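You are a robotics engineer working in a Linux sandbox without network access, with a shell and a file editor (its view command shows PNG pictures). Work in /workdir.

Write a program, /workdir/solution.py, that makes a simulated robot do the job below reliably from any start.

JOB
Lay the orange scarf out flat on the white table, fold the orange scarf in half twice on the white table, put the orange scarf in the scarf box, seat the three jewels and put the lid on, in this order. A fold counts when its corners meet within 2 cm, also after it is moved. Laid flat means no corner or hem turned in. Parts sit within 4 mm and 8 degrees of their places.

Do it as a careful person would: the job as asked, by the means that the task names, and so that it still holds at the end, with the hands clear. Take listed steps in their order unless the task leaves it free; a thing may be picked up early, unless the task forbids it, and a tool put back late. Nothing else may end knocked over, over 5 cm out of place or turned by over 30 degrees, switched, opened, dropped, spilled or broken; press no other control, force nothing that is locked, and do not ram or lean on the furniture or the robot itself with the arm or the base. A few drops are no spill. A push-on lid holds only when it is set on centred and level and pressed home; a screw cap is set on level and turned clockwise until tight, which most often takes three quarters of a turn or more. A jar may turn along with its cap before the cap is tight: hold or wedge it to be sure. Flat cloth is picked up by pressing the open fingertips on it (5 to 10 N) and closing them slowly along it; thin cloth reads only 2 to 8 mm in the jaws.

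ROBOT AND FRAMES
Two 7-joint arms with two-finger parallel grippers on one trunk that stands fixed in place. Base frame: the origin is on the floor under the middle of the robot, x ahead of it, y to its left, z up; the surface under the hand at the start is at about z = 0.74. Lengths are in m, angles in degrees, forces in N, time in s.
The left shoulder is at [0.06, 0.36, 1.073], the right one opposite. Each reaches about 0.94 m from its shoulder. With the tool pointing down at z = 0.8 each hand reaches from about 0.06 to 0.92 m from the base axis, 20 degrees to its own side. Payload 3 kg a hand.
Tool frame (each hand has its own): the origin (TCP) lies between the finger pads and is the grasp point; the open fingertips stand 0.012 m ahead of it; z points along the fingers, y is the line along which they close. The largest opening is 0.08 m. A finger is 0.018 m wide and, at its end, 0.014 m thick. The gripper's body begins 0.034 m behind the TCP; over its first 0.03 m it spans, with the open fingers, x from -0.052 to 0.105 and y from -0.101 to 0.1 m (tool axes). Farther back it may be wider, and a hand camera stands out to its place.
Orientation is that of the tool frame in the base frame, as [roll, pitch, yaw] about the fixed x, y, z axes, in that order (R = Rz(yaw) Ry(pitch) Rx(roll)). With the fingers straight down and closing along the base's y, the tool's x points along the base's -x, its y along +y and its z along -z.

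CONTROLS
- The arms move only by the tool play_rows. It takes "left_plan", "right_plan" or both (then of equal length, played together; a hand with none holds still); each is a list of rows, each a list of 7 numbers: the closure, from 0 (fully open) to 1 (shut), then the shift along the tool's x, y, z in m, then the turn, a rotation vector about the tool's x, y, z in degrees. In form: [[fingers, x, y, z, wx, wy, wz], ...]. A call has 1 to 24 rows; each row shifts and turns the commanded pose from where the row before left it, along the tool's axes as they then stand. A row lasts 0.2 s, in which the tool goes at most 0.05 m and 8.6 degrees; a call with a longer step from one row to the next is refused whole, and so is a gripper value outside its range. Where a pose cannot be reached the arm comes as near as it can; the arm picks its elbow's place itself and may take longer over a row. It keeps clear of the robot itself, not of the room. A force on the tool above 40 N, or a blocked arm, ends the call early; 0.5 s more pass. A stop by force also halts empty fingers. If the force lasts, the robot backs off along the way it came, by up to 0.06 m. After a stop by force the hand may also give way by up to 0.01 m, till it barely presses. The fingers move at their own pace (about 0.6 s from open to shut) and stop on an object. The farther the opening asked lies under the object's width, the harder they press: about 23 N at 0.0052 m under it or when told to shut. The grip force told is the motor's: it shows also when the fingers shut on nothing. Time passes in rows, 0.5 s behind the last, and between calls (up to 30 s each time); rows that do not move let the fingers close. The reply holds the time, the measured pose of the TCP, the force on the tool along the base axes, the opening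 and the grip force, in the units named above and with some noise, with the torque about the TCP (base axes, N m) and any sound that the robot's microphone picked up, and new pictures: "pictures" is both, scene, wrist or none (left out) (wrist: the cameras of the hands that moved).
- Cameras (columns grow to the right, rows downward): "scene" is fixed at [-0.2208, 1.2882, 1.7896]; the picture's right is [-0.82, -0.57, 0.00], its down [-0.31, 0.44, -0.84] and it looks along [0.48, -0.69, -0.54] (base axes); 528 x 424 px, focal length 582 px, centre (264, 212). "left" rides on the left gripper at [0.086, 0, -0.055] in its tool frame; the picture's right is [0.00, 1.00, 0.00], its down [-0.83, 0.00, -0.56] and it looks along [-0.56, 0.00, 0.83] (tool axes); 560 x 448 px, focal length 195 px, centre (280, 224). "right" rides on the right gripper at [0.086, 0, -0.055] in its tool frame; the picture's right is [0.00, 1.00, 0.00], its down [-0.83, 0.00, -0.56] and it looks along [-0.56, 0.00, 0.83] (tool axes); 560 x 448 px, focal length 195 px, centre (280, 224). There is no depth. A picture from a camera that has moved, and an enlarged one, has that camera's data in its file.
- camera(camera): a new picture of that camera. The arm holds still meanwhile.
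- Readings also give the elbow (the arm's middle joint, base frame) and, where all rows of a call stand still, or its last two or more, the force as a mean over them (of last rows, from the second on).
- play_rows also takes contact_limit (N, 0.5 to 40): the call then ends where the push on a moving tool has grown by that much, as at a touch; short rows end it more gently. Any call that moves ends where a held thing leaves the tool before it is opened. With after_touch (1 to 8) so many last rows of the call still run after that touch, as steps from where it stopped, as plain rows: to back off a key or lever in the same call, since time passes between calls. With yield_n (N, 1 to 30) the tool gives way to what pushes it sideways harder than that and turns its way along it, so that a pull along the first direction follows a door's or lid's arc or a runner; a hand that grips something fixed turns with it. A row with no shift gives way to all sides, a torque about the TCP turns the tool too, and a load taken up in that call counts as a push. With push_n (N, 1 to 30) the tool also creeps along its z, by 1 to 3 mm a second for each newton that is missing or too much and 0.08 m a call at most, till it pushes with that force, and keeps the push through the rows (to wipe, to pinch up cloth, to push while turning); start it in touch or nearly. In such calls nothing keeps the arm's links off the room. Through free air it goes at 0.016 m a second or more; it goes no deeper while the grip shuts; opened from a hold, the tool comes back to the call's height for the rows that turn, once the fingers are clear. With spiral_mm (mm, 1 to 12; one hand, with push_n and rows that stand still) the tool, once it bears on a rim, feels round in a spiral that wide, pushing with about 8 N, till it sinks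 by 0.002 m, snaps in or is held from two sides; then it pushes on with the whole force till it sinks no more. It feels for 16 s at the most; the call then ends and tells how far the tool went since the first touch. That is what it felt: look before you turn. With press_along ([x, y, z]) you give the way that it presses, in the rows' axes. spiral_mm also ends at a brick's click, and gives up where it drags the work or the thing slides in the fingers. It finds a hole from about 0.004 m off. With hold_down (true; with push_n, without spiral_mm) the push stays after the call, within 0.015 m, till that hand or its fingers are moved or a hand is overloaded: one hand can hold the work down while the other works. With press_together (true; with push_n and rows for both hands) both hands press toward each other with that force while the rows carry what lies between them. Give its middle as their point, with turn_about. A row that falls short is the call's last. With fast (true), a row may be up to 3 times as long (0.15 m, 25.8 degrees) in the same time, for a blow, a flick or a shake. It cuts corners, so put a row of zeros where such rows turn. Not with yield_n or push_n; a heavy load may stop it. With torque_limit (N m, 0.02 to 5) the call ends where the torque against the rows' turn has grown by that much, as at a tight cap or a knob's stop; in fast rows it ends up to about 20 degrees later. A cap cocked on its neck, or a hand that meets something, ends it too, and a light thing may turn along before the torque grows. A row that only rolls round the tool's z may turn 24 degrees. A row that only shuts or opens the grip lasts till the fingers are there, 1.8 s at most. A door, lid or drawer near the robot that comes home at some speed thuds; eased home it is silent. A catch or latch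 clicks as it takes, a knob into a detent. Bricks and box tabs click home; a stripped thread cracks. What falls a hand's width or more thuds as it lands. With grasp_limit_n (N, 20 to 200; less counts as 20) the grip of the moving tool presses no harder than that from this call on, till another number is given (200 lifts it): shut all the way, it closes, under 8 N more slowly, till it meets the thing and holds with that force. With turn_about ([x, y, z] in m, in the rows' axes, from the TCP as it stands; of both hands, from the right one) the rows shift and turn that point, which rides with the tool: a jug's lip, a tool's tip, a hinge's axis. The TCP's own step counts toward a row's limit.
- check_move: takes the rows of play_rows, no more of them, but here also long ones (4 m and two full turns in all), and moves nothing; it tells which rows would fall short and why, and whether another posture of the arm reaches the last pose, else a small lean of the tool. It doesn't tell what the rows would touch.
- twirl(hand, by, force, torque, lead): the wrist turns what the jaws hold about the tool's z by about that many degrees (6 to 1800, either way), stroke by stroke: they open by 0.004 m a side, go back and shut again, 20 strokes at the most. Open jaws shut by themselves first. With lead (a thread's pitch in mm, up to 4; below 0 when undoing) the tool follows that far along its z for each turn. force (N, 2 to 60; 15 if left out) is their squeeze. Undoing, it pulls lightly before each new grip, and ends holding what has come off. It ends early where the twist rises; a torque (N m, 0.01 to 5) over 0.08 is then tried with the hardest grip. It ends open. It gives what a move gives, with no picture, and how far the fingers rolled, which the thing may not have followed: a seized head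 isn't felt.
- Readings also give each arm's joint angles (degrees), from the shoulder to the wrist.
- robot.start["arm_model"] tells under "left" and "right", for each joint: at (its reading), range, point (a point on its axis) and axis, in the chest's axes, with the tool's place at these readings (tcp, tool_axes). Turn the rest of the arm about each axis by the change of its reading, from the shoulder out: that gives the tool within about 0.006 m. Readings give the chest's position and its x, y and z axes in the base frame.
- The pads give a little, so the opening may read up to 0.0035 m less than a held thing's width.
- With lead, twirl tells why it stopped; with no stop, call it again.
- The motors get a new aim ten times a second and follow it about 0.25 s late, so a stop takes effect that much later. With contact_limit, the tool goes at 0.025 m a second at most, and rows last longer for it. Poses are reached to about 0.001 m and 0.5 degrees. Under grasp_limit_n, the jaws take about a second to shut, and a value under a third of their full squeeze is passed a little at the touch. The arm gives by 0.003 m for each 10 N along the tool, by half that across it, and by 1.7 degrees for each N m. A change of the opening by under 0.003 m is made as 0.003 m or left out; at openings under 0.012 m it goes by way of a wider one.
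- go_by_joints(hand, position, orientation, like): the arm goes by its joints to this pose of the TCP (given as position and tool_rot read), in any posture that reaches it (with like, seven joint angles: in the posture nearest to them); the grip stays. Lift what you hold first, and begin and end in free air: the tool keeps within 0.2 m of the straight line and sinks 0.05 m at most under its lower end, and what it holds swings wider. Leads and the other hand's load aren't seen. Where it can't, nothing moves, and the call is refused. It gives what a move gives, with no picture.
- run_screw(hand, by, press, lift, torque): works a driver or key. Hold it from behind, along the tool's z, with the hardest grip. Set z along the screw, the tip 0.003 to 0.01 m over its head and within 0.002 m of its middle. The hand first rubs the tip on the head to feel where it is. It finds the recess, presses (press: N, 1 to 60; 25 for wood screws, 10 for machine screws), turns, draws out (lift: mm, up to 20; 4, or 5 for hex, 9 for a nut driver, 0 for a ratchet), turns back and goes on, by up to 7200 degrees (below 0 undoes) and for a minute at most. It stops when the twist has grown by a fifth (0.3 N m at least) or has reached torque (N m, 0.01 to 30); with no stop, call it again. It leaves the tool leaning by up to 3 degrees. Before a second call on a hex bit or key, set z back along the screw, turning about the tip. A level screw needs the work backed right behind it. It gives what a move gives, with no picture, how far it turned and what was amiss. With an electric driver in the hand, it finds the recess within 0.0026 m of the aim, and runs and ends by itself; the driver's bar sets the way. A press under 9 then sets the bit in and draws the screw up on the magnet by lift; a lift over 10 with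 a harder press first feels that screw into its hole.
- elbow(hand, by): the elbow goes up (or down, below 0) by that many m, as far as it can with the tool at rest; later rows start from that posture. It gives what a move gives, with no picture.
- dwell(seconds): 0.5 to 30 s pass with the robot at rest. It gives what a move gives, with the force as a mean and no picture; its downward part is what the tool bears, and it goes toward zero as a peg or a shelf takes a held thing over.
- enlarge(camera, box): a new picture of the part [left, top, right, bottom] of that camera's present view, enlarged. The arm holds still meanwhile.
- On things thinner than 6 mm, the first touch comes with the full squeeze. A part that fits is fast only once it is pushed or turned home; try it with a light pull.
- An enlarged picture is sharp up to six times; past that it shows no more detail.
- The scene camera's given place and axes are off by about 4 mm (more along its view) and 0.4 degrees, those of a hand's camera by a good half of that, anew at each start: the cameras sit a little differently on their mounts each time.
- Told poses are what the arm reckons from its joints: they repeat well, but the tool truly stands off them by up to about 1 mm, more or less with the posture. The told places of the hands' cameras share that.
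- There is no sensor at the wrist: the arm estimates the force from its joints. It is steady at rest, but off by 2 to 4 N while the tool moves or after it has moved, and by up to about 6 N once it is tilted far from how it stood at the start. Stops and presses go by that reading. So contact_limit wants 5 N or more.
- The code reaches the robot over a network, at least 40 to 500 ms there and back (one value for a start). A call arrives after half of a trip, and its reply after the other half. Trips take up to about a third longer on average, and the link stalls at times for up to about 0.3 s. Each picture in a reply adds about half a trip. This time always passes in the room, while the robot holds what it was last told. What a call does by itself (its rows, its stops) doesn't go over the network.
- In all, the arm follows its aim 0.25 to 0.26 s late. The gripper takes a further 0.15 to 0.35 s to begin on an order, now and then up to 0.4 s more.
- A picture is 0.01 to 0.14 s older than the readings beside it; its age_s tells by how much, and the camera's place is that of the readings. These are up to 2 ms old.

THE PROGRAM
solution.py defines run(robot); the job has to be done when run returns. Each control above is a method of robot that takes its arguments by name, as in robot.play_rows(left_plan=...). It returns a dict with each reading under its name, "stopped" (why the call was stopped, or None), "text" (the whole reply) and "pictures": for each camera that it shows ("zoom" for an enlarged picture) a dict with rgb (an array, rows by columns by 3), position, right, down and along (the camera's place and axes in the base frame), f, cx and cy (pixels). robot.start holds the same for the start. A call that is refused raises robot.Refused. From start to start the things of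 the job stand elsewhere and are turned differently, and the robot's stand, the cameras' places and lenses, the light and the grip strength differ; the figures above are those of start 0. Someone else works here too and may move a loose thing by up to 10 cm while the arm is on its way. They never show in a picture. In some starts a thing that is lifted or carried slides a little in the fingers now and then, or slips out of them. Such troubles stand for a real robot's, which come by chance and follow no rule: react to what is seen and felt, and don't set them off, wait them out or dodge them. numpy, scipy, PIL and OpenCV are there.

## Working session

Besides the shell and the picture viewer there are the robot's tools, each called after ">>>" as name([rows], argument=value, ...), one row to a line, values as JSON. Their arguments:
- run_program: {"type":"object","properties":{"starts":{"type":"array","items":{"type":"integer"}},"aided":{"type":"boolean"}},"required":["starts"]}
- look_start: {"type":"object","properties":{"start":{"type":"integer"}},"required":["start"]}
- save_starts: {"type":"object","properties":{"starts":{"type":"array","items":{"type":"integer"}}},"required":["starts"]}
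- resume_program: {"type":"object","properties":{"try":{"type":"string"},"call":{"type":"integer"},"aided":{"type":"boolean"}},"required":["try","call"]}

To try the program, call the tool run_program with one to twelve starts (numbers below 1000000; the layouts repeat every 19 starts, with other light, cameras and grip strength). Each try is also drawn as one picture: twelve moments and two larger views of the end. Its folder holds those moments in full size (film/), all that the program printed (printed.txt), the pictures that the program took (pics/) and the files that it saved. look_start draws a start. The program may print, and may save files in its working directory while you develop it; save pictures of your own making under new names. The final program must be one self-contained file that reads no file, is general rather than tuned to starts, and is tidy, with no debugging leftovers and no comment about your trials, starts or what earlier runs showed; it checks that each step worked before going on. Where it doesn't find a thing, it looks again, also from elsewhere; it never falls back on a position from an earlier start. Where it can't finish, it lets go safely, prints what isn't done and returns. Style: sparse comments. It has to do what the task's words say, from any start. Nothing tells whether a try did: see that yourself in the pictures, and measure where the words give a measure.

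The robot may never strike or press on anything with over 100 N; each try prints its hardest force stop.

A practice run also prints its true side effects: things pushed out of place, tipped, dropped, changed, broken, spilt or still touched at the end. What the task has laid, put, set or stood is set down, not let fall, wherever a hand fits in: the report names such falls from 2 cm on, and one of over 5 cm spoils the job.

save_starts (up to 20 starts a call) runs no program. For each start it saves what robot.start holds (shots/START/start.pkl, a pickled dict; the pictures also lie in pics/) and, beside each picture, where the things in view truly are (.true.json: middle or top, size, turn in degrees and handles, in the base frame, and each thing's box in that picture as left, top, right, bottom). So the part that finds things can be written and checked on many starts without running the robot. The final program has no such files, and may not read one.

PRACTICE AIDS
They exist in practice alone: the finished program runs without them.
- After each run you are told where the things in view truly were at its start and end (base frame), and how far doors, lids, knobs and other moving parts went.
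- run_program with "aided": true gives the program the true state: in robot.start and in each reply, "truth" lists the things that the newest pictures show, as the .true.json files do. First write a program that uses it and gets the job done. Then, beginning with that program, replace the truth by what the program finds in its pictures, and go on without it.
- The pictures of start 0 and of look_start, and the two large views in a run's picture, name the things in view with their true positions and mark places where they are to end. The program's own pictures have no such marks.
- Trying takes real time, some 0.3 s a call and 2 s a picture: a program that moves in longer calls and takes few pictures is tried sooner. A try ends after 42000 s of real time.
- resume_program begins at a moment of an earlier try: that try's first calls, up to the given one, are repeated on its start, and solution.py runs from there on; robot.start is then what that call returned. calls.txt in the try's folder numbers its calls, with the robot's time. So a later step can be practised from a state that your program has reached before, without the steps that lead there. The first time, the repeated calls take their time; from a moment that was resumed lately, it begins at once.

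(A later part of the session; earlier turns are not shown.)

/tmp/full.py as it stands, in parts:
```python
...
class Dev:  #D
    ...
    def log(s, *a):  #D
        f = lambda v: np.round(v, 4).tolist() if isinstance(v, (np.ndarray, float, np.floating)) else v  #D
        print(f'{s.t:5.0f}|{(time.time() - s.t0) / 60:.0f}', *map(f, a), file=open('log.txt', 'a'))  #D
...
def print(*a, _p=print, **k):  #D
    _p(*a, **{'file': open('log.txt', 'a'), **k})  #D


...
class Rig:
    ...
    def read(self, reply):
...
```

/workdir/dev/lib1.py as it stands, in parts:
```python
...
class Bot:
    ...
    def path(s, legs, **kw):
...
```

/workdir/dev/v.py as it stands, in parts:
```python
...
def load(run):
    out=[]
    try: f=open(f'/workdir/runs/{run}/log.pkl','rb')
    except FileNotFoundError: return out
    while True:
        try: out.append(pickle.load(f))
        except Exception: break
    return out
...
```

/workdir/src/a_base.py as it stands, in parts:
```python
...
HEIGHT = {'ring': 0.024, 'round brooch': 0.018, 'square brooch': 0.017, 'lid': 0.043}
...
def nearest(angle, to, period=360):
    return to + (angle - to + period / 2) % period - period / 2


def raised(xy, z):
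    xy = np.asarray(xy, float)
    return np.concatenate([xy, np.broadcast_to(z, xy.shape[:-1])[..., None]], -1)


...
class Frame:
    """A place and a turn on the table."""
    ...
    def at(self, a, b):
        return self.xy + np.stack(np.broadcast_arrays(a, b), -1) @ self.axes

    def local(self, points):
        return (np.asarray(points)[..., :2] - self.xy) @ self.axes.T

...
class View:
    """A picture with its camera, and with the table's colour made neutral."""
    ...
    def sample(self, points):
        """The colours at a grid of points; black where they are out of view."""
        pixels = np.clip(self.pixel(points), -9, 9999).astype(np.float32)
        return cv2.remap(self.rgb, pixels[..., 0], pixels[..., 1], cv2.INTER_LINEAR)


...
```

```bash
cd /workdir; ls runs | tail -60 | tr '\n' ' '; cat dev/s.py; cat dev/tag.py; python3 dev/s.py 034 all 'lid' 260 | head -70
```

```text
026_start46 026_start49 026_start51 026_start52 026_start55 027_start10 028_start10 029_start10 030_start10 031_start10 032_start57 032_start58 032_start59 032_start60 032_start61 032_start62 032_start63 032_start64 032_start65 032_start66 032_start67 032_start68 033_start0 033_start11 033_start13 033_start14 033_start17 033_start5 033_start7 033_start8 034_start69 034_start70 034_start71 034_start72 034_start73 034_start74 034_start75 034_start76 034_start77 034_start78 034_start79 034_start80 035_start0 035_start11 035_start13 035_start14 035_start5 035_start7 035_start8 036_start0 036_start11 036_start13 036_start14 036_start16 036_start17 036_start5 036_start7 036_start8 037_start70 038_start70 # s.py run starts(comma|all) regex [width] [maxtrouble]: compact log
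import sys,re,glob
run,starts,pat=sys.argv[1:4]; W=int(sys.argv[4]) if len(sys.argv)>4 else 130; MT=int(sys.argv[5]) if len(sys.argv)>5 else 3
ds=sorted(glob.glob(f'/workdir/runs/{run}_start*'),key=lambda d:int(d.split('start')[-1]))
for d in ds:
    k=d.split('start')[-1]
    if starts!='all' and k not in starts.split(','): continue
    print('==',k); n=0; last=None
    for l in open(d+'/log.txt'):
        l=l.strip(); n+='TROUBLE' in l
        if n>MT: print('...'); break
        if not re.search(pat,l): continue
        if 'K' not in pat[-1:]: l=re.sub(r' T \[\[.*\]\] ',' ',l)
        l=re.sub(r'(?<![0-9])0\.(\d)',r'.\1',l).replace(', ',',').replace("'",'').replace('"','')
        for a,b in (('out of reach,approached as far as the arm can','OOR'),(' (1 is at the shoulder)',''),('; the commanded pose is now the measured one',''),('   TEXT ',''),('run,fold_and_pack,',''),(' (the readings are from after the stop)',''),('the force on the tool passed its limit at','force'),('left','L'),('right','R')): l=l.replace(a,b)
        key=re.sub(r'[\d.]','',l)[:22]
        if 'OOR' in l and key==last: continue
        last=key; print(l[:W])
# tag.py run starts regex [offset,offset] : the pictures taken just before log lines that match
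import sys,re,glob
sys.path[:0]=['/workdir/dev']; from v import load,sheet
run,starts,pat=sys.argv[1:4]; kw=dict(a.split('=') for a in sys.argv[4:]); offs=[int(o) for o in kw.pop('o','0').split(',')]; top=int(kw.pop('n',99)); ims=[]
for d in sorted(glob.glob(f'/workdir/runs/{run}_start*'),key=lambda d:int(d.split('start')[-1])):
    k=d.split('start')[-1]
    if starts!='all' and k not in starts.split(','): continue
    P=load(d.split('/')[-1]); n=0
    for l in open(d+'/log.txt'):
        if re.search(pat,l) and n<top:
            n+=1; t=float(l.split('|')[0]); i=max(j for j,p in enumerate(P) if p['t']<=t+.6)
            ims+=[(P[i+o]['pic']['rgb'],f"{k}:{i+o} {P[i+o]['tag']} {P[i+o]['t']:.0f}") for o in offs if i+o<len(P)]
sheet(ims,**{k:int(v) for k,v in kw.items()})
== 69
6|0 survey .3722 [.6362,-.0555] box [.6902,.2084] -79.3862 ([.686,.214,.763],-79.0,0) lid [.6894,-.4579] -29.909 ([.688,-.461,.761],-30.0,0) {round brooch: [.44,-.131],square brooch: [.428,-.216],ring: [.458,-.027]}
128|9 survey .3707 [.6362,-.0555] box [.6861,.2127] -79.2895 ([.686,.214,.763],-79.0,0) lid [.6864,-.4619] -29.8589 ([.688,-.461,.761],-30.0,0) {round brooch: [.45,.316],ring: [.465,.405],square brooch: [.465,.227]}
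132|10 lid [.6879,-.4627] -29.8861 ([.688,-.461,.761],-30.0,0)
138|11 grip lid .0228 [.6877,-.462,.7767,-30.1,.4,.0] ([.687,-.462,.761],-30.0,0)
150|12 set down lid [.6888,-.508]
179|16 survey .3707 [.6362,-.0555] box [.6848,.2132] -79.518 ([.686,.214,.763],-79.0,0) lid [.6873,-.5083] -89.3843 ([.688,-.508,.761],91.0,0) {round brooch: [.449,.319],square brooch: [.466,.226],ring: [.464,.409]}
515|57 slid .3392 .93 d [323,331,336,346,460,484]
680|84 survey .3707 [.6362,-.0555] box [.685,.2143] -79.8393 ([.686,.216,.763],-79.0,0) lid [.6876,-.5087] -89.4561 ([.688,-.508,.761],91.0,0) {round brooch: [.449,.318],square brooch: [.463,.227]}
704|86 survey .3707 [.6362,-.0555] box [.6872,.2137] -80.277 ([.688,.215,.763],-80.0,0) lid [.6869,-.5087] -89.3319 ([.688,-.508,.761],91.0,0) {ring: [.464,.408],round brooch: [.45,.318],square brooch: [.466,.227]}
...
== 70
6|0 survey .4212 [.6852,.0415] box [.7038,.3849] 20.3824 ([.704,.38,.763],20.0,0) lid [.7237,-.3159] 38.2395 ([.723,-.319,.761],-142.0,0) {square brooch: [.496,-.359],round brooch: [.47,.095],ring: [.469,-.283]}
88|7 survey .4212 [.6852,.0415] box [.7026,.3827] 20.3815 ([.704,.38,.763],20.0,0) lid [.723,-.3164] 38.4623 ([.723,-.319,.761],-142.0,0) {round brooch: [.498,.519],square brooch: [.496,-.36],ring: [.472,-.283]}
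92|7 lid [.7229,-.3177] 38.5394 ([.723,-.319,.761],-142.0,0)
98|8 grip lid .0232 [.7216,-.3183,.7765,38.7005,.3,.1] ([.722,-.318,.761],-142.0,0)
108|9 set down lid [.7228,-.366]
230|25 slid .3446 .96 d [333,341,347,353,483,487]
280|29 slid .347 .96 d [340,347,348,354,490,492]
330|34 slid .348 .97 d [342,348,348,354,490,493]
624|52 lid [.7231,-.366] 90.0292 ([.723,-.366,.761],-90.0,0)
630|52 grip lid .0232 [.7237,-.3663,.7763,90.5,.1,.0] ([.724,-.366,.761],-90.0,0)
641|53 set down lid [.5728,-.006]
656|53 lid [.5729,-.0058] -.807 ([.573,-.005,.761],179.0,0)
661|53 grip lid .0232 [.5727,-.0054,.7765,-.5,.1,.0] ([.573,-.006,.761],179.0,0)
671|54 insert lid [.7044,.3798] [.7048,.38,.8042,20.4,.2,.0] .0188 ([.704,.38,.789],-160.0,0) ([.704,.38,.763],20.0,0)
679|54 pressed lid .0002 ([.704,.38,.789],-160.0,0) ([.704,.38,.763],20.0,0)
== 71
5|0 survey .42 [.684,.0425] box [.6554,.3534] -11.6297 ([.658,.355,.763],-12.0,0) lid [.6868,-.3983] -72.7089 ([.684,-.401,.761],107.0,0) {ring: [.496,-.077],square brooch: [.555,-.165],round brooch: [.468,-.391]}
341|39 slid .352 .95 d [338,341,342,349,481,487]
544|55 survey .4205 [.684,.0425] box [.6579,.3546] -11.5597 ([.658,.355,.763],-12.0,0) lid [.685,-.4021] -72.7383 ([.684,-.401,.761],107.0,0) {ring: [.614,.473],round brooch: [.466,-.395],square brooch: [.497,.55]}
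705|64 lid [.6852,-.4015] -72.7139 ([.684,-.401,.761],107.0,0)
711|65 grip lid .0228 [.6853,-.4016,.7769,107.3003,-.2,-.1] ([.685,-.401,.762],107.0,0)
722|65 set down lid [.5715,-.005]
733|66 lid [.5734,-.0051] .2774 ([.573,-.005,.761],.0,0)
740|66 grip lid .0228 [.5737,-.0057,.7766,.4,.3,.0] ([.573,-.006,.761],.0,0)
749|67 insert lid [.6593,.3579] [.66,.3582,.8044,-12.4003,.2,-.1] .0186 ([.659,.358,.79],-13.0,0) ([.659,.358,.763],-12.0,0)
758|67 pressed lid -.0002 ([.659,.358,.789],-13.0,0) ([.659,.358,.763],-12.0,0)
== 72
5|0 survey .3705 [.6345,.0875] box [.6244,.3597] 113.0061 ([.626,.361,.763],113.0,0) lid [.6634,-.2279] -83.3911 ([.661,-.229,.761],97.0,0) {square brooch: [.44,-.065],ring: [.411,-.158],round brooch: [.508,-.419]}
114|9 survey .3715 [.6345,.0875] box [.6279,.3625] 113.2481 ([.626,.361,.763],113.0,0) lid [.6626,-.2279] -83.3919 ([.661,-.229,.761],97.0,0) {square brooch: [.447,.49],ring: [.447,.58],round brooch: [.508,-.418]}
119|10 lid [.6621,-.2291] -83.4011 ([.661,-.229,.761],97.0,0)
125|11 grip lid .023 [.6612,-.2288,.7762,96.4003,-.1,-.2] ([.661,-.229,.761],97.0,0)
135|13 set down lid [.687,-.365]
248|27 survey .3715 [.6345,.0875] box [.6268,.3611] 112.8758 ([.626,.361,.763],113.0,0) lid [.6889,-.3648] -83.3736 ([.687,-.365,.761],97.0,0) {ring: [.449,.582],round brooch: [.508,-.418],square brooch: [.449,.491]}
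402|47 slid .335 .95 d [328,336,338,340,458,489]
688|73 lid [.689,-.365] -83.3292 ([.687,-.365,.761],97.0,0)
694|73 grip lid .023 [.6894,-.365,.7764,96.7003,-.1,-.2] ([.689,-.365,.761],97.0,0)
706|74 set down lid [.522,-.005]
726|75 lid [.5229,-.0045] -.7164 ([.522,-.005,.761],.0,0)
731|75 grip lid .0 [.5231,-.0037,.7764,-1.0986,-.2,-.4] ([.566,-.059,.761],-1.0,0)
Trying again: the lid was missed.
731|75 TROUBLE the lid was missed [run,close_box,take_lid,grip] {L: [.523,-.004,.776,-1.099,-.2,-.4],R: [.361,-.598,1.05,.1,.0,-.1]} {L: .0,R: .08}
747|76 survey .3715 [.6345,.0875] box [.6268,.3612] 113.143 ([.626,.361,.763],113.0,0) lid [.5672,-.0577] -.8315 ([.566,-.059,.761],-1.0,0) {}
754|76 lid [.5675,-.0582] -1.097 ([.566,-.059,.761],-1.0,0)
761|76 grip lid .023 [.5672,-.0583,.777,-1.4003,-.2,.1] ([.566,-.058,.761],-1.0,0)
770|77 insert lid [.6267,.3612] [.6264,.3608,.8048,-67.2002,-.1,.1] .0182 ([.626,.362,.789],-67.0,0) ([.626,.361,.763],113.0,0)
780|78 pressed lid -.0008 ([.627,.362,.789],-67.0,0) ([.626,.361,.763],113.0,0)
== 73
6|0 survey .4225 [.6865,-.0085] box [.6702,.3034] 211.4583 ([.665,.299,.763],-148.0,0) lid [.7535,-.3586] -44.261 ([.755,-.36,.761],-44.0,0) {ring: [.526,-.05],square brooch: [.465,-.164],round brooch: [.508,-.429]}
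110|9 survey .42 [.6865,-.0085] box [.6641,.2989] 211.6185 ([.665,.299,.763],-148.0,0) lid [.7569,-.3604] -44.2707 ([.755,-.36,.761],-44.0,0) {ring: [.499,.454],square brooch: [.499,.544],round brooch: [.511,-.43]}
114|9 lid [.7545,-.3597] -44.2454 ([.755,-.36,.761],-44.0,0)
120|10 grip lid .0228 [.7551,-.3594,.7772,-44.2993,-.2,-.2] ([.755,-.36,.761],-44.0,0)
132|12 set down lid [.754,-.461]
232|27 slid .3542 .94 d [333,334,345,349,473,489]
402|44 survey .42 [.6865,-.0085] box [.6646,.2993] 211.5089 ([.665,.299,.763],-148.0,0) lid [.7544,-.4585] -90.1129 ([.754,-.46,.761],90.0,0) {square brooch: [.5,.545],ring: [.498,.456],round brooch: [.51,-.429]}
427|45 survey .42 [.6865,-.0085] box [.6647,.3085] 212.2764 ([.664,.308,.763],-148.0,0) lid [.7542,-.4581] -90.1212 ([.754,-.46,.761],90.0,0) {ring: [.498,.455],round brooch: [.509,-.429],square brooch: [.5,.545]}
494|52 survey .42 [.6865,-.0085] box [.667,.3154] 212.072 ([.666,.315,.763],-148.0,0) lid [.7541,-.4591] -90.1288 ([.754,-.46,.761],90.0,0) {square brooch: [.5,.545],round brooch: [.509,-.43]}
524|55 survey .42 [.6865,-.0085] box [.667,.3154] 212.072 ([.666,.315,.763],-148.0,0) lid [.7538,-.4586] -90.0462 ([.754,-.46,.761],90.0,0) {square brooch: [.5,.545],round brooch: [.509,-.429]}
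619|71 slid .354 .97 d [336,350,351,352,490,492]Traceback (most recent call last):
  File "/workdir/dev/s.py", line 18, in <module>
    last=key; print(l[:W])
              ~~~~~^^^^^^^
BrokenPipeError: [Errno 32] Broken pipe
```

```bash
cd /workdir; python3 dev/s.py 034 76,78,79 '(insert|spiral|pressed|grip) lid|lid did|lid is' 220 12; cat dev/v.py; python3 dev/tag.py 034 70,71,72,76,78,79 'insert lid' n=1 cols=3 w=520
```

```text
== 76
120|9 grip lid .023 [.7618,-.3611,.7759,108.6,.0,-.1] ([.762,-.362,.761],109.0,0)
692|60 grip lid .0228 [.7646,-.4157,.7771,89.9,.2,.0] ([.765,-.416,.761],90.0,0)
725|61 grip lid .023 [.7643,-.4163,.7768,89.4995,.1,-.3] ([.765,-.417,.761],90.0,0)
754|62 grip lid .0228 [.5856,.0038,.7774,-90.2,.2,-.0] ([.586,.004,.762],90.0,0)
764|63 insert lid [.6117,.3313] [.6127,.3313,.8049,24.7,.3,.0] .0181 ([.612,.331,.789],-155.0,0) ([.611,.331,.763],-155.0,0)
773|63 pressed lid -.0003 ([.612,.331,.789],-155.0,0) ([.612,.331,.763],-155.0,0)
== 78
120|9 grip lid .023 [.7336,-.2663,.7764,91.2,-.3,.0] ([.734,-.267,.762],92.0,0)
140|12 grip lid .0229 [.7341,-.2651,.7769,91.1003,.1,.2] ([.734,-.266,.761],92.0,0)
598|50 grip lid .0229 [.7178,-.3643,.7778,91.5009,-.1,-.5] ([.718,-.364,.761],92.0,0)
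634|52 grip lid .023 [.5215,-.0023,.7764,.1002,-.1,-.1] ([.521,-.002,.762],.0,0)
643|52 insert lid [.6894,.3757] [.6897,.3759,.8249,-130.6,-.2,.0] -.0019 ([.69,.376,.808],-129.0,0) ([.689,.375,.763],49.0,0)
660|54 spiral lid [.69,.3798,.8201,-129.514,-.5002,1.5999] .0029 ([.692,.381,.805],-133.0,6) ([.703,.345,.763],51.0,0)
Trying again: the lid did not go into its place.
660|54 TROUBLE the lid did not go into its place [run,close_box,insert] {L: [.69,.38,.82,-129.514,-.5,1.6],R: [.359,-.598,1.05,-.2,.0,-.1]} {L: .023,R: .08}
Trying again: the box or the lid is not where it was.
703|57 TROUBLE the box or the lid is not where it was [run,close_box,measure] {L: [.689,.374,1.0,-130.0,.2,.0],R: [.362,-.598,1.05,.3,.0,-.0]} {L: .08,R: .08}
While letting go: the lid did not touch the table.
While letting go: the lid did not touch the table.
While letting go: the lid did not touch the table.
Trying again: the box or the lid is not where it was.
759|59 TROUBLE the box or the lid is not where it was [run,close_box,measure] {L: [.69,.378,1.001,-130.5,-.1,.2],R: [.362,-.598,1.051,.1,.0,.1]} {L: .08,R: .08}
While letting go: the lid did not touch the table.
While letting go: the lid did not touch the table.
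While letting go: the lid did not touch the table.
Trying again: the box or the lid is not where it was.
816|61 TROUBLE the box or the lid is not where it was [run,close_box,measure] {L: [.689,.374,.999,-130.6,.1,-.1],R: [.359,-.599,1.051,.0,.0,.0]} {L: .08,R: .08}
While letting go: the lid did not touch the table.
While letting go: the lid did not touch the table.
While letting go: the lid did not touch the table.
Trying again: the box or the lid is not where it was.
872|63 TROUBLE the box or the lid is not where it was [run,close_box,measure] {L: [.69,.374,1.0,-130.8,.0,.1],R: [.36,-.6,1.049,.0,.0,.1]} {L: .08,R: .08}
While letting go: the lid did not touch the table.
While letting go: the lid did not touch the table.
While letting go: the lid did not touch the table.
Trying again: the box or the lid is not where it was.
935|66 TROUBLE the box or the lid is not where it was [run,close_box,measure] {L: [.689,.375,1.0,-130.401,.4,-.1],R: [.36,-.598,1.05,.0,.0,-.2]} {L: .08,R: .08}
While letting go: the lid did not touch the table.
While letting go: the lid did not touch the table.
While letting go: the lid did not touch the table.
Trying again: the box or the lid is not where it was.
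991|68 TROUBLE the box or the lid is not where it was [run,close_box,measure] {L: [.689,.376,.998,-130.5,.1,.1],R: [.36,-.599,1.051,-.1,.1,.0]} {L: .08,R: .08}
While letting go: the lid did not touch the table.
While letting go: the lid did not touch the table.
While letting go: the lid did not touch the table.
Trying again: the box or the lid is not where it was.
1050|71 TROUBLE the box or the lid is not where it was [run,close_box,measure] {L: [.688,.374,.999,-130.3,.1,.2],R: [.361,-.598,1.05,.0,.0,.0]} {L: .08,R: .08}
While letting go: the lid did not touch the table.
While letting go: the lid did not touch the table.
While letting go: the lid did not touch the table.
Trying again: the box or the lid is not where it was.
...
== 79
980|110 grip lid .0229 [.734,-.3895,.7769,85.0998,.1,-.1] ([.733,-.389,.761],85.0,0)
1010|111 grip lid .0229 [.5253,.004,.7769,.1998,.1,-.1] ([.524,.004,.761],.0,0)
1018|112 insert lid [.6972,.3976] [.6976,.3974,.8255,-12.5,.0,-.1] -.0025 ([.696,.398,.807],-14.0,0) ([.697,.398,.763],168.0,0)
1027|114 spiral lid [.6947,.3974,.815,-11.4175,1.0002,-.9998] .008 ([.695,.398,.798],-13.0,5) ([.698,.397,.763],167.0,0)
1038|115 pressed lid .0096 ([.695,.398,.798],-13.0,5) ([.698,.397,.763],167.0,0)
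1047|116 grip lid .0229 [.6962,.3976,.8164,-11.3147,1.4001,-.5998] ([.695,.398,.798],-13.0,5)
Trying again: the lid is not home.
1049|116 TROUBLE the lid is not home [run,close_box] {L: [.696,.397,.878,-11.316,1.3,-.7],R: [.358,-.599,1.052,.1,.0,-.3]} {L: .0229,R: .08}
1111|119 grip lid .0229 [.6899,.0815,.7774,-91.6,.0,.0] ([.689,.082,.762],-92.0,0)
1123|120 grip lid .0229 [.6903,.0815,.779,-91.6,.0,.0] ([.69,.08,.761],-92.0,0)
import sys, pickle, glob, numpy as np, cv2
def load(run):
    out=[]
    try: f=open(f'/workdir/runs/{run}/log.pkl','rb')
    except FileNotFoundError: return out
    while True:
        try: out.append(pickle.load(f))
        except Exception: break
    return out
def sheet(ims, path='/workdir/pics/a.png', cols=4, w=400):
    tiles=[]
    for im,txt in ims:
        im=np.ascontiguousarray(np.clip(im,0,255).astype(np.uint8))
        s=min(w/im.shape[1], w*0.8/im.shape[0]); im=cv2.resize(im,(int(im.shape[1]*s),int(im.shape[0]*s)),interpolation=cv2.INTER_AREA)
        t=np.zeros((int(w*0.8),w,3),np.uint8); t[:im.shape[0],:im.shape[1]]=im
        cv2.putText(t,txt,(3,14),0,0.45,(0,0,0),3); cv2.putText(t,txt,(3,14),0,0.45,(0,255,0),1); tiles.append(t)
    cols=min(cols,len(tiles))
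    while len(tiles)%cols: tiles.append(np.zeros_like(tiles[0]))
    cv2.imwrite(path,np.vstack([np.hstack(tiles[i:i+cols]) for i in range(0,len(tiles),cols)])[...,::-1])
if __name__=='__main__':
    # usage: v.py [cols=4] [w=400] run:idx,idx | run:tag | run (list)
    ims=[];kw={}
    for a in sys.argv[1:]:
        if '=' in a: k,v=a.split('='); kw[k]=int(v) if v.isdigit() else v; continue
        run,_,sel=a.partition(':')
        r,s=run.split('_'); P=load(f'{r}_start{s}')
        if not sel: print(run,' '.join(f"{i}:{p['tag']}@{p['t']:.0f}" for i,p in enumerate(P))); continue
        for x in sel.split(','):
            if x.lstrip('-').isdigit(): idx=[int(x)%len(P)]
            elif '..' in x: a0,b0=x.split('..'); idx=range(int(a0),min(int(b0)+1,len(P)))
            else: idx=[i for i,p in enumerate(P) if p['tag']==x]
            ims+=[(P[i]['pic']['rgb'],f"{s}:{i} {P[i]['tag']} {P[i]['hand'][0]} {P[i]['t']:.0f}") for i in idx]
    if ims: sheet(ims,**kw)
```

View /workdir/pics/a.png

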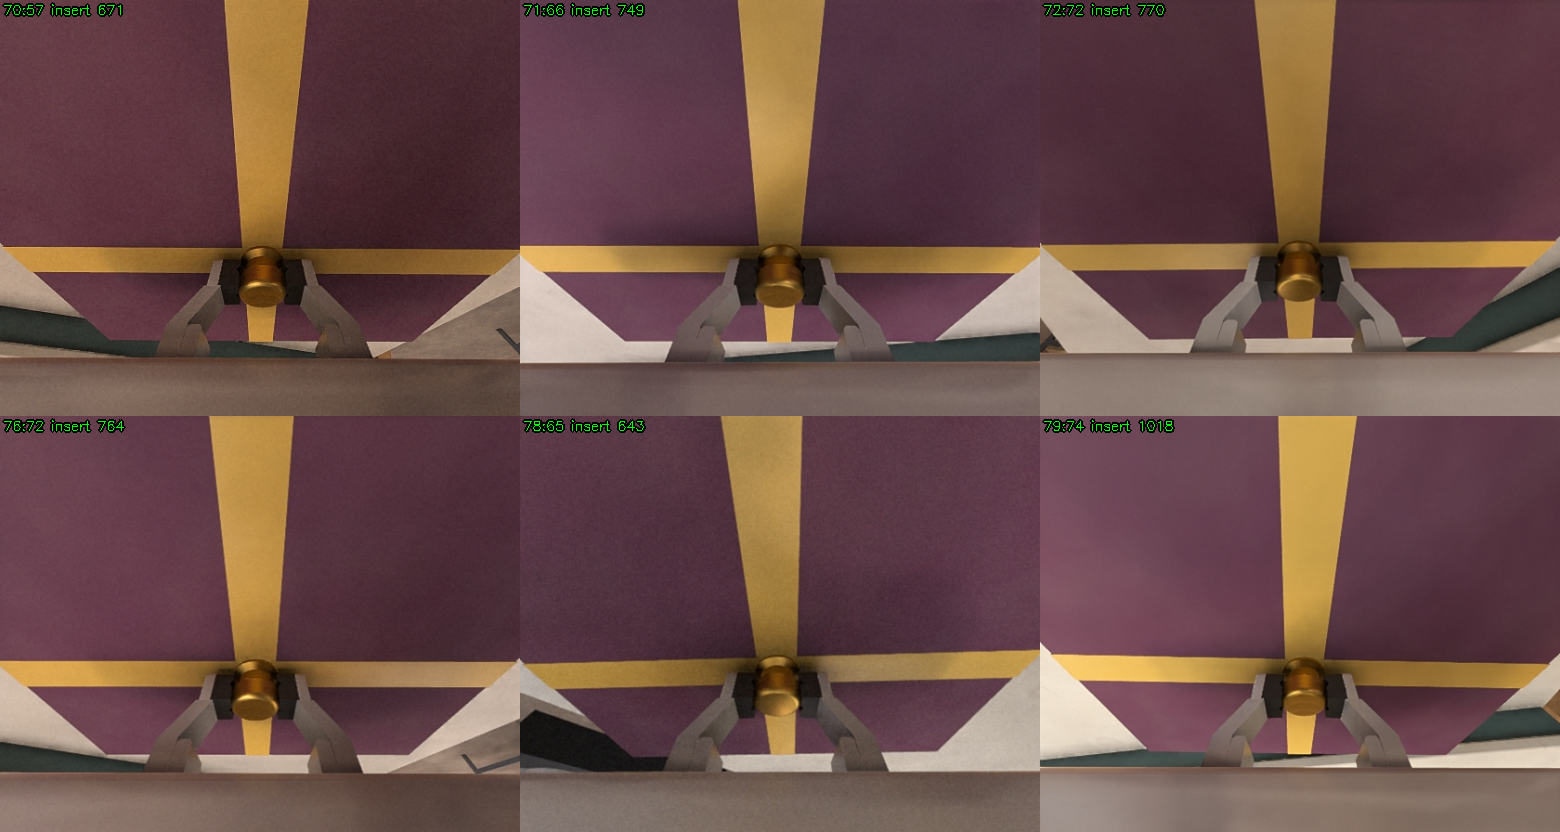

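```bash
cd /workdir; cat > dev/rib.py <<'E'
import sys,re
sys.path[:0]=['/workdir/dev']; from v import load
exec(open('/workdir/src/a_base.py').read())
def ribbon_lines(view, frame, z):
    out=[]
    for axis,places in ((0,np.arange(-0.09,-0.03,0.004)),(1,np.r_[np.arange(-0.09,-0.04,0.004),np.arange(0.042,0.092,0.004)])):
        across=np.arange(-0.025,0.025,0.0002)
        pts=frame.at(*((places[:,None],across) if axis==0 else (across,places[:,None])))
        g=view.sample(raised(pts,z))[...,1]
        lo=np.median(np.c_[g[:,:20],g[:,-20:]],1,keepdims=True); hi=np.percentile(g,80,axis=1,keepdims=True)
        m=np.clip(((g-lo)/(hi-lo)-0.3)/0.4,0,1)
        out.append((places,m@across/m.sum(1),m.sum(1)*0.0002))
    return out
for k in (70,71,72,76,78,79):
    P=load(f'034_start{k}')
    t=[float(l.split('|')[0]) for l in open(f'runs/034_start{k}/log.txt') if 'insert lid' in l][0]
    p=P[max(j for j,q in enumerate(P) if q['t']<=t+.6)]
    view=View(p['pic'],p['white'],p['mount']); pose=p['pose']['left']; tr=p['truth']['scarf box lid']
    f=Frame(pose,pose[3]); z=pose[2]-0.017
    (pa,ca,wa),(pb,cb,wb)=ribbon_lines(view,f,z)
    s0=theilslopes(ca,pa); s1=theilslopes(cb,pb)
    print(k,'w',np.median(wa).round(5),np.median(wb).round(5),'yaw',np.degrees([s0[0],-s1[0]]).round(2),'b,a',np.round([s0[1],s1[1]],4),'true',f.local(tr['centre']).round(4),'dz',round(tr['centre'][2]+.0215-HEIGHT['lid']+.02-z,4), round(nearest(tr['yaw']-pose[3],0,180),1), pose[4:].round(1), p['pic']['rgb'].shape)
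E
python3 dev/rib.py
```

```text
70 w 0.02312 0.0234 yaw [-0.21 -0.37] b,a [-0.0007  0.0029] true [-0.0007  0.0003] dz 0.0003 -0.4 [0.2 0. ] (448, 560, 3)
71 w 0.02332 0.02348 yaw [-0.2   0.05] b,a [0.0006 0.0042] true [-0.0009 -0.0004] dz 0.0011 -0.6 [ 0.2 -0.1] (448, 560, 3)
72 w 0.02308 0.02333 yaw [0.22 0.29] b,a [0.0001 0.003 ] true [-0.0013  0.0001] dz -0.0003 0.2 [-0.1  0.1] (448, 560, 3)
76 w 0.0229 0.02304 yaw [-0.01 -0.12] b,a [-0.0002  0.0022] true [-0.0008  0.    ] dz -0.0004 0.3 [0.3 0. ] (448, 560, 3)
78 w 0.02256 0.02276 yaw [2.06 2.15] b,a [0.0006 0.0007] true [-0.0003  0.0002] dz -0.0014 1.6 [-0.2  0. ] (448, 560, 3)
79 w 0.02236 0.02272 yaw [-1.45 -1.3 ] b,a [ 0.0003 -0.0001] true [-0.0017  0.0002] dz -0.003 -1.5 [ 0.  -0.1] (448, 560, 3)
```

```bash
cd /workdir; cat dev/ap2.py; python3 dev/ap2.py 034; python3 dev/ap2.py 032; cat exp/e_exp.py | head -40
```

```text
import sys,re,glob,numpy as np
def T(l): return np.array(eval(re.search(r' T (\[\[.*\]\]) ',l).group(1)))
for d in sorted(glob.glob(f'/workdir/runs/{sys.argv[1]}_start*')):
    L=[l for l in open(d+'/log.txt') if ' T [[' in l or ' tip ' in l]; out=[]
    for i,l in enumerate(L):
        if ' tip ' in l:
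            xy=np.array(eval(re.search(r'tip (\[.*\])',l).group(1))); c=T(L[i-1]) if ' T [[' in L[i-1] else None
            if c is not None: dd=np.linalg.norm(c[:,:2]-xy,axis=1); pick='pick%3d/z%2d'%(dd.min()*1e3,c[dd.argmin(),2]*1e3-741)
        if ' apex ' in l and ' apex ' not in L[i-2]:
            c=T(l); a=np.array(eval(re.search(r'apex (\[.*?\])',l).group(1))); o=np.argsort(np.linalg.norm(c[:,:2]-a,axis=1))
            w=next((m for m in L[i:] if 'watch' in m),None); ar=w.split()[2] if w else '?'
            print(d[-2:],l.split()[0],pick,'first',((c[o[0],:2]-a)*1e3).astype(int),'second',((c[o[1],:2]-a)*1e3).astype(int),'z',(c[o[:2],2]*1e3-741).astype(int),'->',ar)
69 243|25 pick 21/z 1 first [-1  3] second [-70 -95] z [3 2] -> 0.709
69 372|41 pick 12/z 0 first [-12   8] second [-10  17] z [ 0 10] -> 0.498
69 472|52 pick 16/z17 first [3 0] second [-49  -2] z [0 8] -> 0.839
70 182|21 pick 21/z 0 first [0 1] second [-33   6] z [1 0] -> 1.004
71 163|18 pick 73/z 9 first [1 0] second [ -40 -136] z [ 0 15] -> 0.5
71 292|35 pick 20/z 0 first [2 3] second [-55 -32] z [0 0] -> 0.944
72 353|43 pick 12/z 0 first [-4  7] second [-112   19] z [8 0] -> 0.988
73 178|21 pick 64/z18 first [6 6] second [-116  113] z [0 0] -> 0.881
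73 574|62 pick 16/z 0 first [0 2] second [-132 -114] z [5 0] -> 1.002
73 828|118 pick152/z 0 first [0 2] second [ -9 -20] z [3 0] -> ?
74 210|22 pick 30/z 0 first [1 4] second [-191   88] z [2 7] -> 0.687
74 301|34 pick 23/z 0 first [2 1] second [-32   3] z [0 0] -> 0.538
74 399|44 pick 25/z11 first [1 5] second [-20 -10] z [ 0 10] -> 0.532
74 494|55 pick 22/z 5 first [-2 11] second [-10  11] z [5 0] -> 0.453
74 599|75 pick 30/z 5 first [-1  2] second [-19   7] z [7 0] -> 0.487
74 687|98 pick 23/z11 first [-2  2] second [-15  -5] z [11  0] -> 0.493
74 778|124 pick 24/z 7 first [-3 13] second [-15  13] z [0 0] -> ?
75 201|17 pick 21/z 0 first [0 3] second [-52   6] z [3 1] -> 0.499
75 315|31 pick 24/z14 first [-2  4] second [-46   2] z [10  0] -> 0.495
75 421|44 pick 23/z12 first [-4  2] second [-93 -12] z [10  0] -> 0.936
76 201|22 pick 57/z32 first [ 1 -1] second [-6 60] z [1 0] -> 0.527
76 295|34 pick 20/z 0 first [2 0] second [-82 -21] z [0 2] -> 0.975
77 212|22 pick 17/z 0 first [0 2] second [-7 -9] z [6 1] -> 0.485
77 324|37 pick 28/z 0 first [1 3] second [-18   5] z [5 7] -> 0.5
77 418|47 pick 29/z 0 first [3 5] second [-94 -80] z [0 1] -> 0.96
78 205|22 pick 23/z 0 first [0 1] second [-38   4] z [4 0] -> 1.011
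79 254|22 pick 26/z 0 first [0 1] second [-22 -13] z [3 1] -> 0.473
79 386|40 pick 25/z 0 first [0 9] second [-51  -5] z [0 0] -> 0.883
80 156|21 pick 17/z 0 first [-1  1] second [-8 23] z [0 9] -> 0.502
80 248|32 pick 28/z 0 first [-5  4] second [-50 -21] z [9 0] -> 0.942
80 762|90 pick 13/z 0 first [-5 24] second [-85 -46] z [0 6] -> 0.767
80 861|117 pick 25/z 0 first [-6  8] second [-61 -12] z [9 3] -> ?
57 191|28 pick 58/z32 first [2 3] second [ -59 -118] z [0 0] -> 0.327
57 373|70 pick 21/z 0 first [2 1] second [-99 -50] z [0 4] -> ?
58 229|29 pick 17/z 0 first [-1  1] second [-2  2] z [5 3] -> 0.907
59 166|27 pick 22/z 0 first [-26  15] second [-29  20] z [11  0] -> 0.537
59 273|55 pick 25/z 0 first [-1  4] second [-13  22] z [1 2] -> 0.457
60 178|19 pick 28/z 0 first [0 0] second [-150  -58] z [3 0] -> 0.931
60 457|71 pick 16/z 0 first [2 7] second [-42 -21] z [0 0] -> ?
61 188|31 pick 17/z 0 first [-56  16] second [-60  55] z [ 0 13] -> 0.623
61 297|59 pick117/z 3 first [ 6 -3] second [-105   76] z [0 0] -> 0.897
62 333|51 pick 41/z11 first [2 0] second [-44  22] z [0 0] -> 0.49
63 168|19 pick 16/z 1 first [2 1] second [-27  17] z [0 2] -> 0.491
63 262|44 pick 24/z 0 first [1 1] second [-32   7] z [1 0] -> 0.452
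63 352|64 pick 26/z 0 first [1 2] second [-67 -25] z [1 0] -> 0.885
64 219|36 pick 72/z 9 first [-15   4] second [ -5 146] z [28  3] -> 0.842
64 316|59 pick 23/z 0 first [0 3] second [-111  -41] z [0 0] -> 0.806
65 176|24 pick110/z35 first [0 2] second [-127   70] z [0 4] -> 0.865
66 212|36 pick 23/z 0 first [-2  0] second [-52  -6] z [5 0] -> 0.93
67 144|22 pick 31/z 2 first [2 1] second [-34 -28] z [0 9] -> 0.789
68 170|26 pick 72/z 9 first [1 0] second [-60  75] z [0 4] -> 0.78


def setup(robot):
    import os
    D.n = int(os.getcwd().split('/')[-1].split('_')[0])
    rig = Rig(robot); bench = Bench(rig); f = f'/workdir/exp/state{D.start}.pkl'
    if os.path.exists(f):
        st = pickle.load(open(f, 'rb')); rig.mount, rig.white = st.pop('mount'), st.pop('white')
        for k, v in st.items(): setattr(bench, k, Frame(*v) if k in ('table', 'box', 'lid', 'work') else v)
    else:
        bench.prepare()
        pickle.dump(dict(mount=rig.mount, white=rig.white, edge=bench.edge, jewels=bench.jewels, **{k: (getattr(bench, k).xy, getattr(bench, k).yaw) for k in ('table', 'box', 'lid', 'work')}), open(f, 'wb'))
    scarf = Scarf(rig, bench); scarf.lane = bench.work.xy[1]
    return rig, bench, scarf


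def run(robot):
    try:
        rig, bench, scarf = setup(robot)
        experiment(rig, bench, scarf)
    except Trouble as t: D.trouble(t, rig)
    except Exception: import traceback; D.log('CRASH', traceback.format_exc())
```

```bash
cd /workdir; cat > dev/ap3.py <<'E'
import sys,re,glob,numpy as np
def T(l): return np.array(eval(re.search(r' T (\[\[.*\]\]) ',l).group(1)))
for d in sorted(glob.glob(f'/workdir/runs/{sys.argv[1]}_start*')):
    L=[l for l in open(d+'/log.txt') if ' T [[' in l]
    for i,l in enumerate(L):
        if ' apex ' in l and 'pinched' in L[i+1] and 'watch' in L[i+2]:
            c=T(l); a=np.array(eval(re.search(r'apex (\[.*?\])',l).group(1))); o=np.argsort(np.linalg.norm(c[:,:2]-a,axis=1))
            p=T(L[i+1]); w=T(L[i+2])
            print(d[-2:],l.split()[0],'sep',((c[o[1],:2]-c[o[0],:2])*1e3).astype(int),'w',re.search(r": ([\d.]+)",L[i+1]).group(1),'z',(p[o[:2],2]*1e3-741).astype(int),'moved2',int(1e3*np.linalg.norm(p[o[1]]-c[o[1]])),'end sep',int(1e3*np.linalg.norm(w[o[0]]-w[o[1]])),'->',L[i+2].split()[2])
E
python3 dev/ap3.py 034; python3 dev/ap3.py 032
```

```text
69 243|25 sep [-69 -98] w 0.0019 z [16  2] moved2 1 end sep 370 -> 0.709
69 372|41 sep [2 9] w 0.0024 z [15 16] moved2 23 end sep 18 -> 0.498
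69 472|52 sep [-53  -3] w 0.0019 z [20 12] moved2 10 end sep 432 -> 0.839
70 182|21 sep [-34   5] w 0.0024 z [24  1] moved2 15 end sep 478 -> 1.004
71 179|20 sep [ -50 -139] w 0.0022 z [ 5 21] moved2 10 end sep 116 -> 0.5
71 292|35 sep [-57 -36] w 0.0019 z [3 0] moved2 1 end sep 439 -> 0.944
72 353|43 sep [-108   12] w 0.0022 z [17  0] moved2 1 end sep 442 -> 0.988
73 178|21 sep [-123  107] w 0.002 z [13  0] moved2 1 end sep 354 -> 0.881
73 574|62 sep [-133 -117] w 0.002 z [12 10] moved2 13 end sep 472 -> 1.002
57 239|41 sep [-87 -93] w 0.0024 z [0 0] moved2 3 end sep 164 -> 0.327Traceback (most recent call last):
  File "/workdir/dev/ap3.py", line 6, in <module>
    if ' apex ' in l and 'pinched' in L[i+1] and 'watch' in L[i+2]:
                                                            ~^^^^^
IndexError: list index out of range
Traceback (most recent call last):
  File "/workdir/dev/ap3.py", line 6, in <module>
    if ' apex ' in l and 'pinched' in L[i+1] and 'watch' in L[i+2]:
                                                            ~^^^^^
IndexError: list index out of range
```

```bash
cd /workdir; sed -i "s/if ' apex ' in l and/if ' apex ' in l and i+2<len(L) and/" dev/ap3.py; python3 dev/ap3.py 034 | tail -n +10; python3 dev/ap3.py 032
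```

```text
74 210|22 sep [-192   83] w 0.0022 z [18  7] moved2 7 end sep 342 -> 0.687
74 301|34 sep [-34   2] w 0.0022 z [18 31] moved2 31 end sep 23 -> 0.538
74 399|44 sep [-21 -15] w 0.0026 z [19 35] moved2 25 end sep 25 -> 0.532
74 509|56 sep [12  5] w 0.0026 z [ 2 11] moved2 21 end sep 18 -> 0.453
74 599|75 sep [-18   5] w 0.002 z [54  6] moved2 9 end sep 27 -> 0.487
74 687|98 sep [-13  -8] w 0.0033 z [27 18] moved2 18 end sep 19 -> 0.493
75 201|17 sep [-52   3] w 0.0022 z [18  8] moved2 16 end sep 54 -> 0.499
75 315|31 sep [-44  -1] w 0.0025 z [17  9] moved2 13 end sep 51 -> 0.495
75 421|44 sep [-89 -15] w 0.002 z [25  0] moved2 0 end sep 412 -> 0.936
76 201|22 sep [-7 62] w 0.0021 z [6 0] moved2 11 end sep 262 -> 0.527
76 295|34 sep [-84 -21] w 0.002 z [10  2] moved2 1 end sep 446 -> 0.975
77 212|22 sep [ -7 -11] w 0.0027 z [13 42] moved2 44 end sep 16 -> 0.485
77 324|37 sep [-20   1] w 0.0024 z [20 42] moved2 35 end sep 18 -> 0.5
77 418|47 sep [-97 -86] w 0.0026 z [26 16] moved2 21 end sep 462 -> 0.96
78 205|22 sep [-38   3] w 0.0022 z [32  0] moved2 17 end sep 465 -> 1.011
79 254|22 sep [-22 -15] w 0.0023 z [18 30] moved2 30 end sep 18 -> 0.473
79 386|40 sep [-51 -14] w 0.002 z [ 2 14] moved2 19 end sep 424 -> 0.883
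80 156|21 sep [-7 22] w 0.0027 z [18  9] moved2 18 end sep 20 -> 0.502
80 248|32 sep [-45 -25] w 0.0027 z [33  0] moved2 13 end sep 426 -> 0.942
80 762|90 sep [-80 -71] w 0.0021 z [7 4] moved2 9 end sep 352 -> 0.767
57 239|41 sep [-87 -93] w 0.0024 z [0 0] moved2 3 end sep 164 -> 0.327
58 229|29 sep [-1  1] w 0.0024 z [1 5] moved2 3 end sep 461 -> 0.907
59 166|27 sep [-3  4] w 0.0021 z [25 15] moved2 35 end sep 26 -> 0.537
59 273|55 sep [-12  18] w 0.0034 z [ 1 10] moved2 11 end sep 55 -> 0.457
60 178|19 sep [-150  -59] w 0.002 z [3 0] moved2 4 end sep 440 -> 0.931
61 188|31 sep [-4 38] w 0.0017 z [0 7] moved2 15 end sep 241 -> 0.623
61 297|59 sep [-111   80] w 0.002 z [0 0] moved2 2 end sep 461 -> 0.897
62 354|56 sep [-44  26] w 0.0021 z [ 1 37] moved2 41 end sep 53 -> 0.49
63 168|19 sep [-29  16] w 0.0025 z [7 5] moved2 14 end sep 27 -> 0.491
63 262|44 sep [-33   6] w 0.0047 z [3 2] moved2 20 end sep 49 -> 0.452
63 352|64 sep [-68 -28] w 0.002 z [1 1] moved2 1 end sep 399 -> 0.885
64 219|36 sep [ 10 142] w 0.0028 z [17  3] moved2 9 end sep 452 -> 0.842
64 316|59 sep [-110  -45] w 0.0022 z [0 0] moved2 0 end sep 426 -> 0.806
65 176|24 sep [-127   68] w 0.002 z [0 4] moved2 17 end sep 409 -> 0.865
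66 212|36 sep [-50  -6] w 0.002 z [ 4 28] moved2 28 end sep 438 -> 0.93
67 144|22 sep [-36 -30] w 0.0023 z [0 9] moved2 3 end sep 378 -> 0.789
68 170|26 sep [-61  76] w 0.0022 z [0 4] moved2 10 end sep 347 -> 0.78
```

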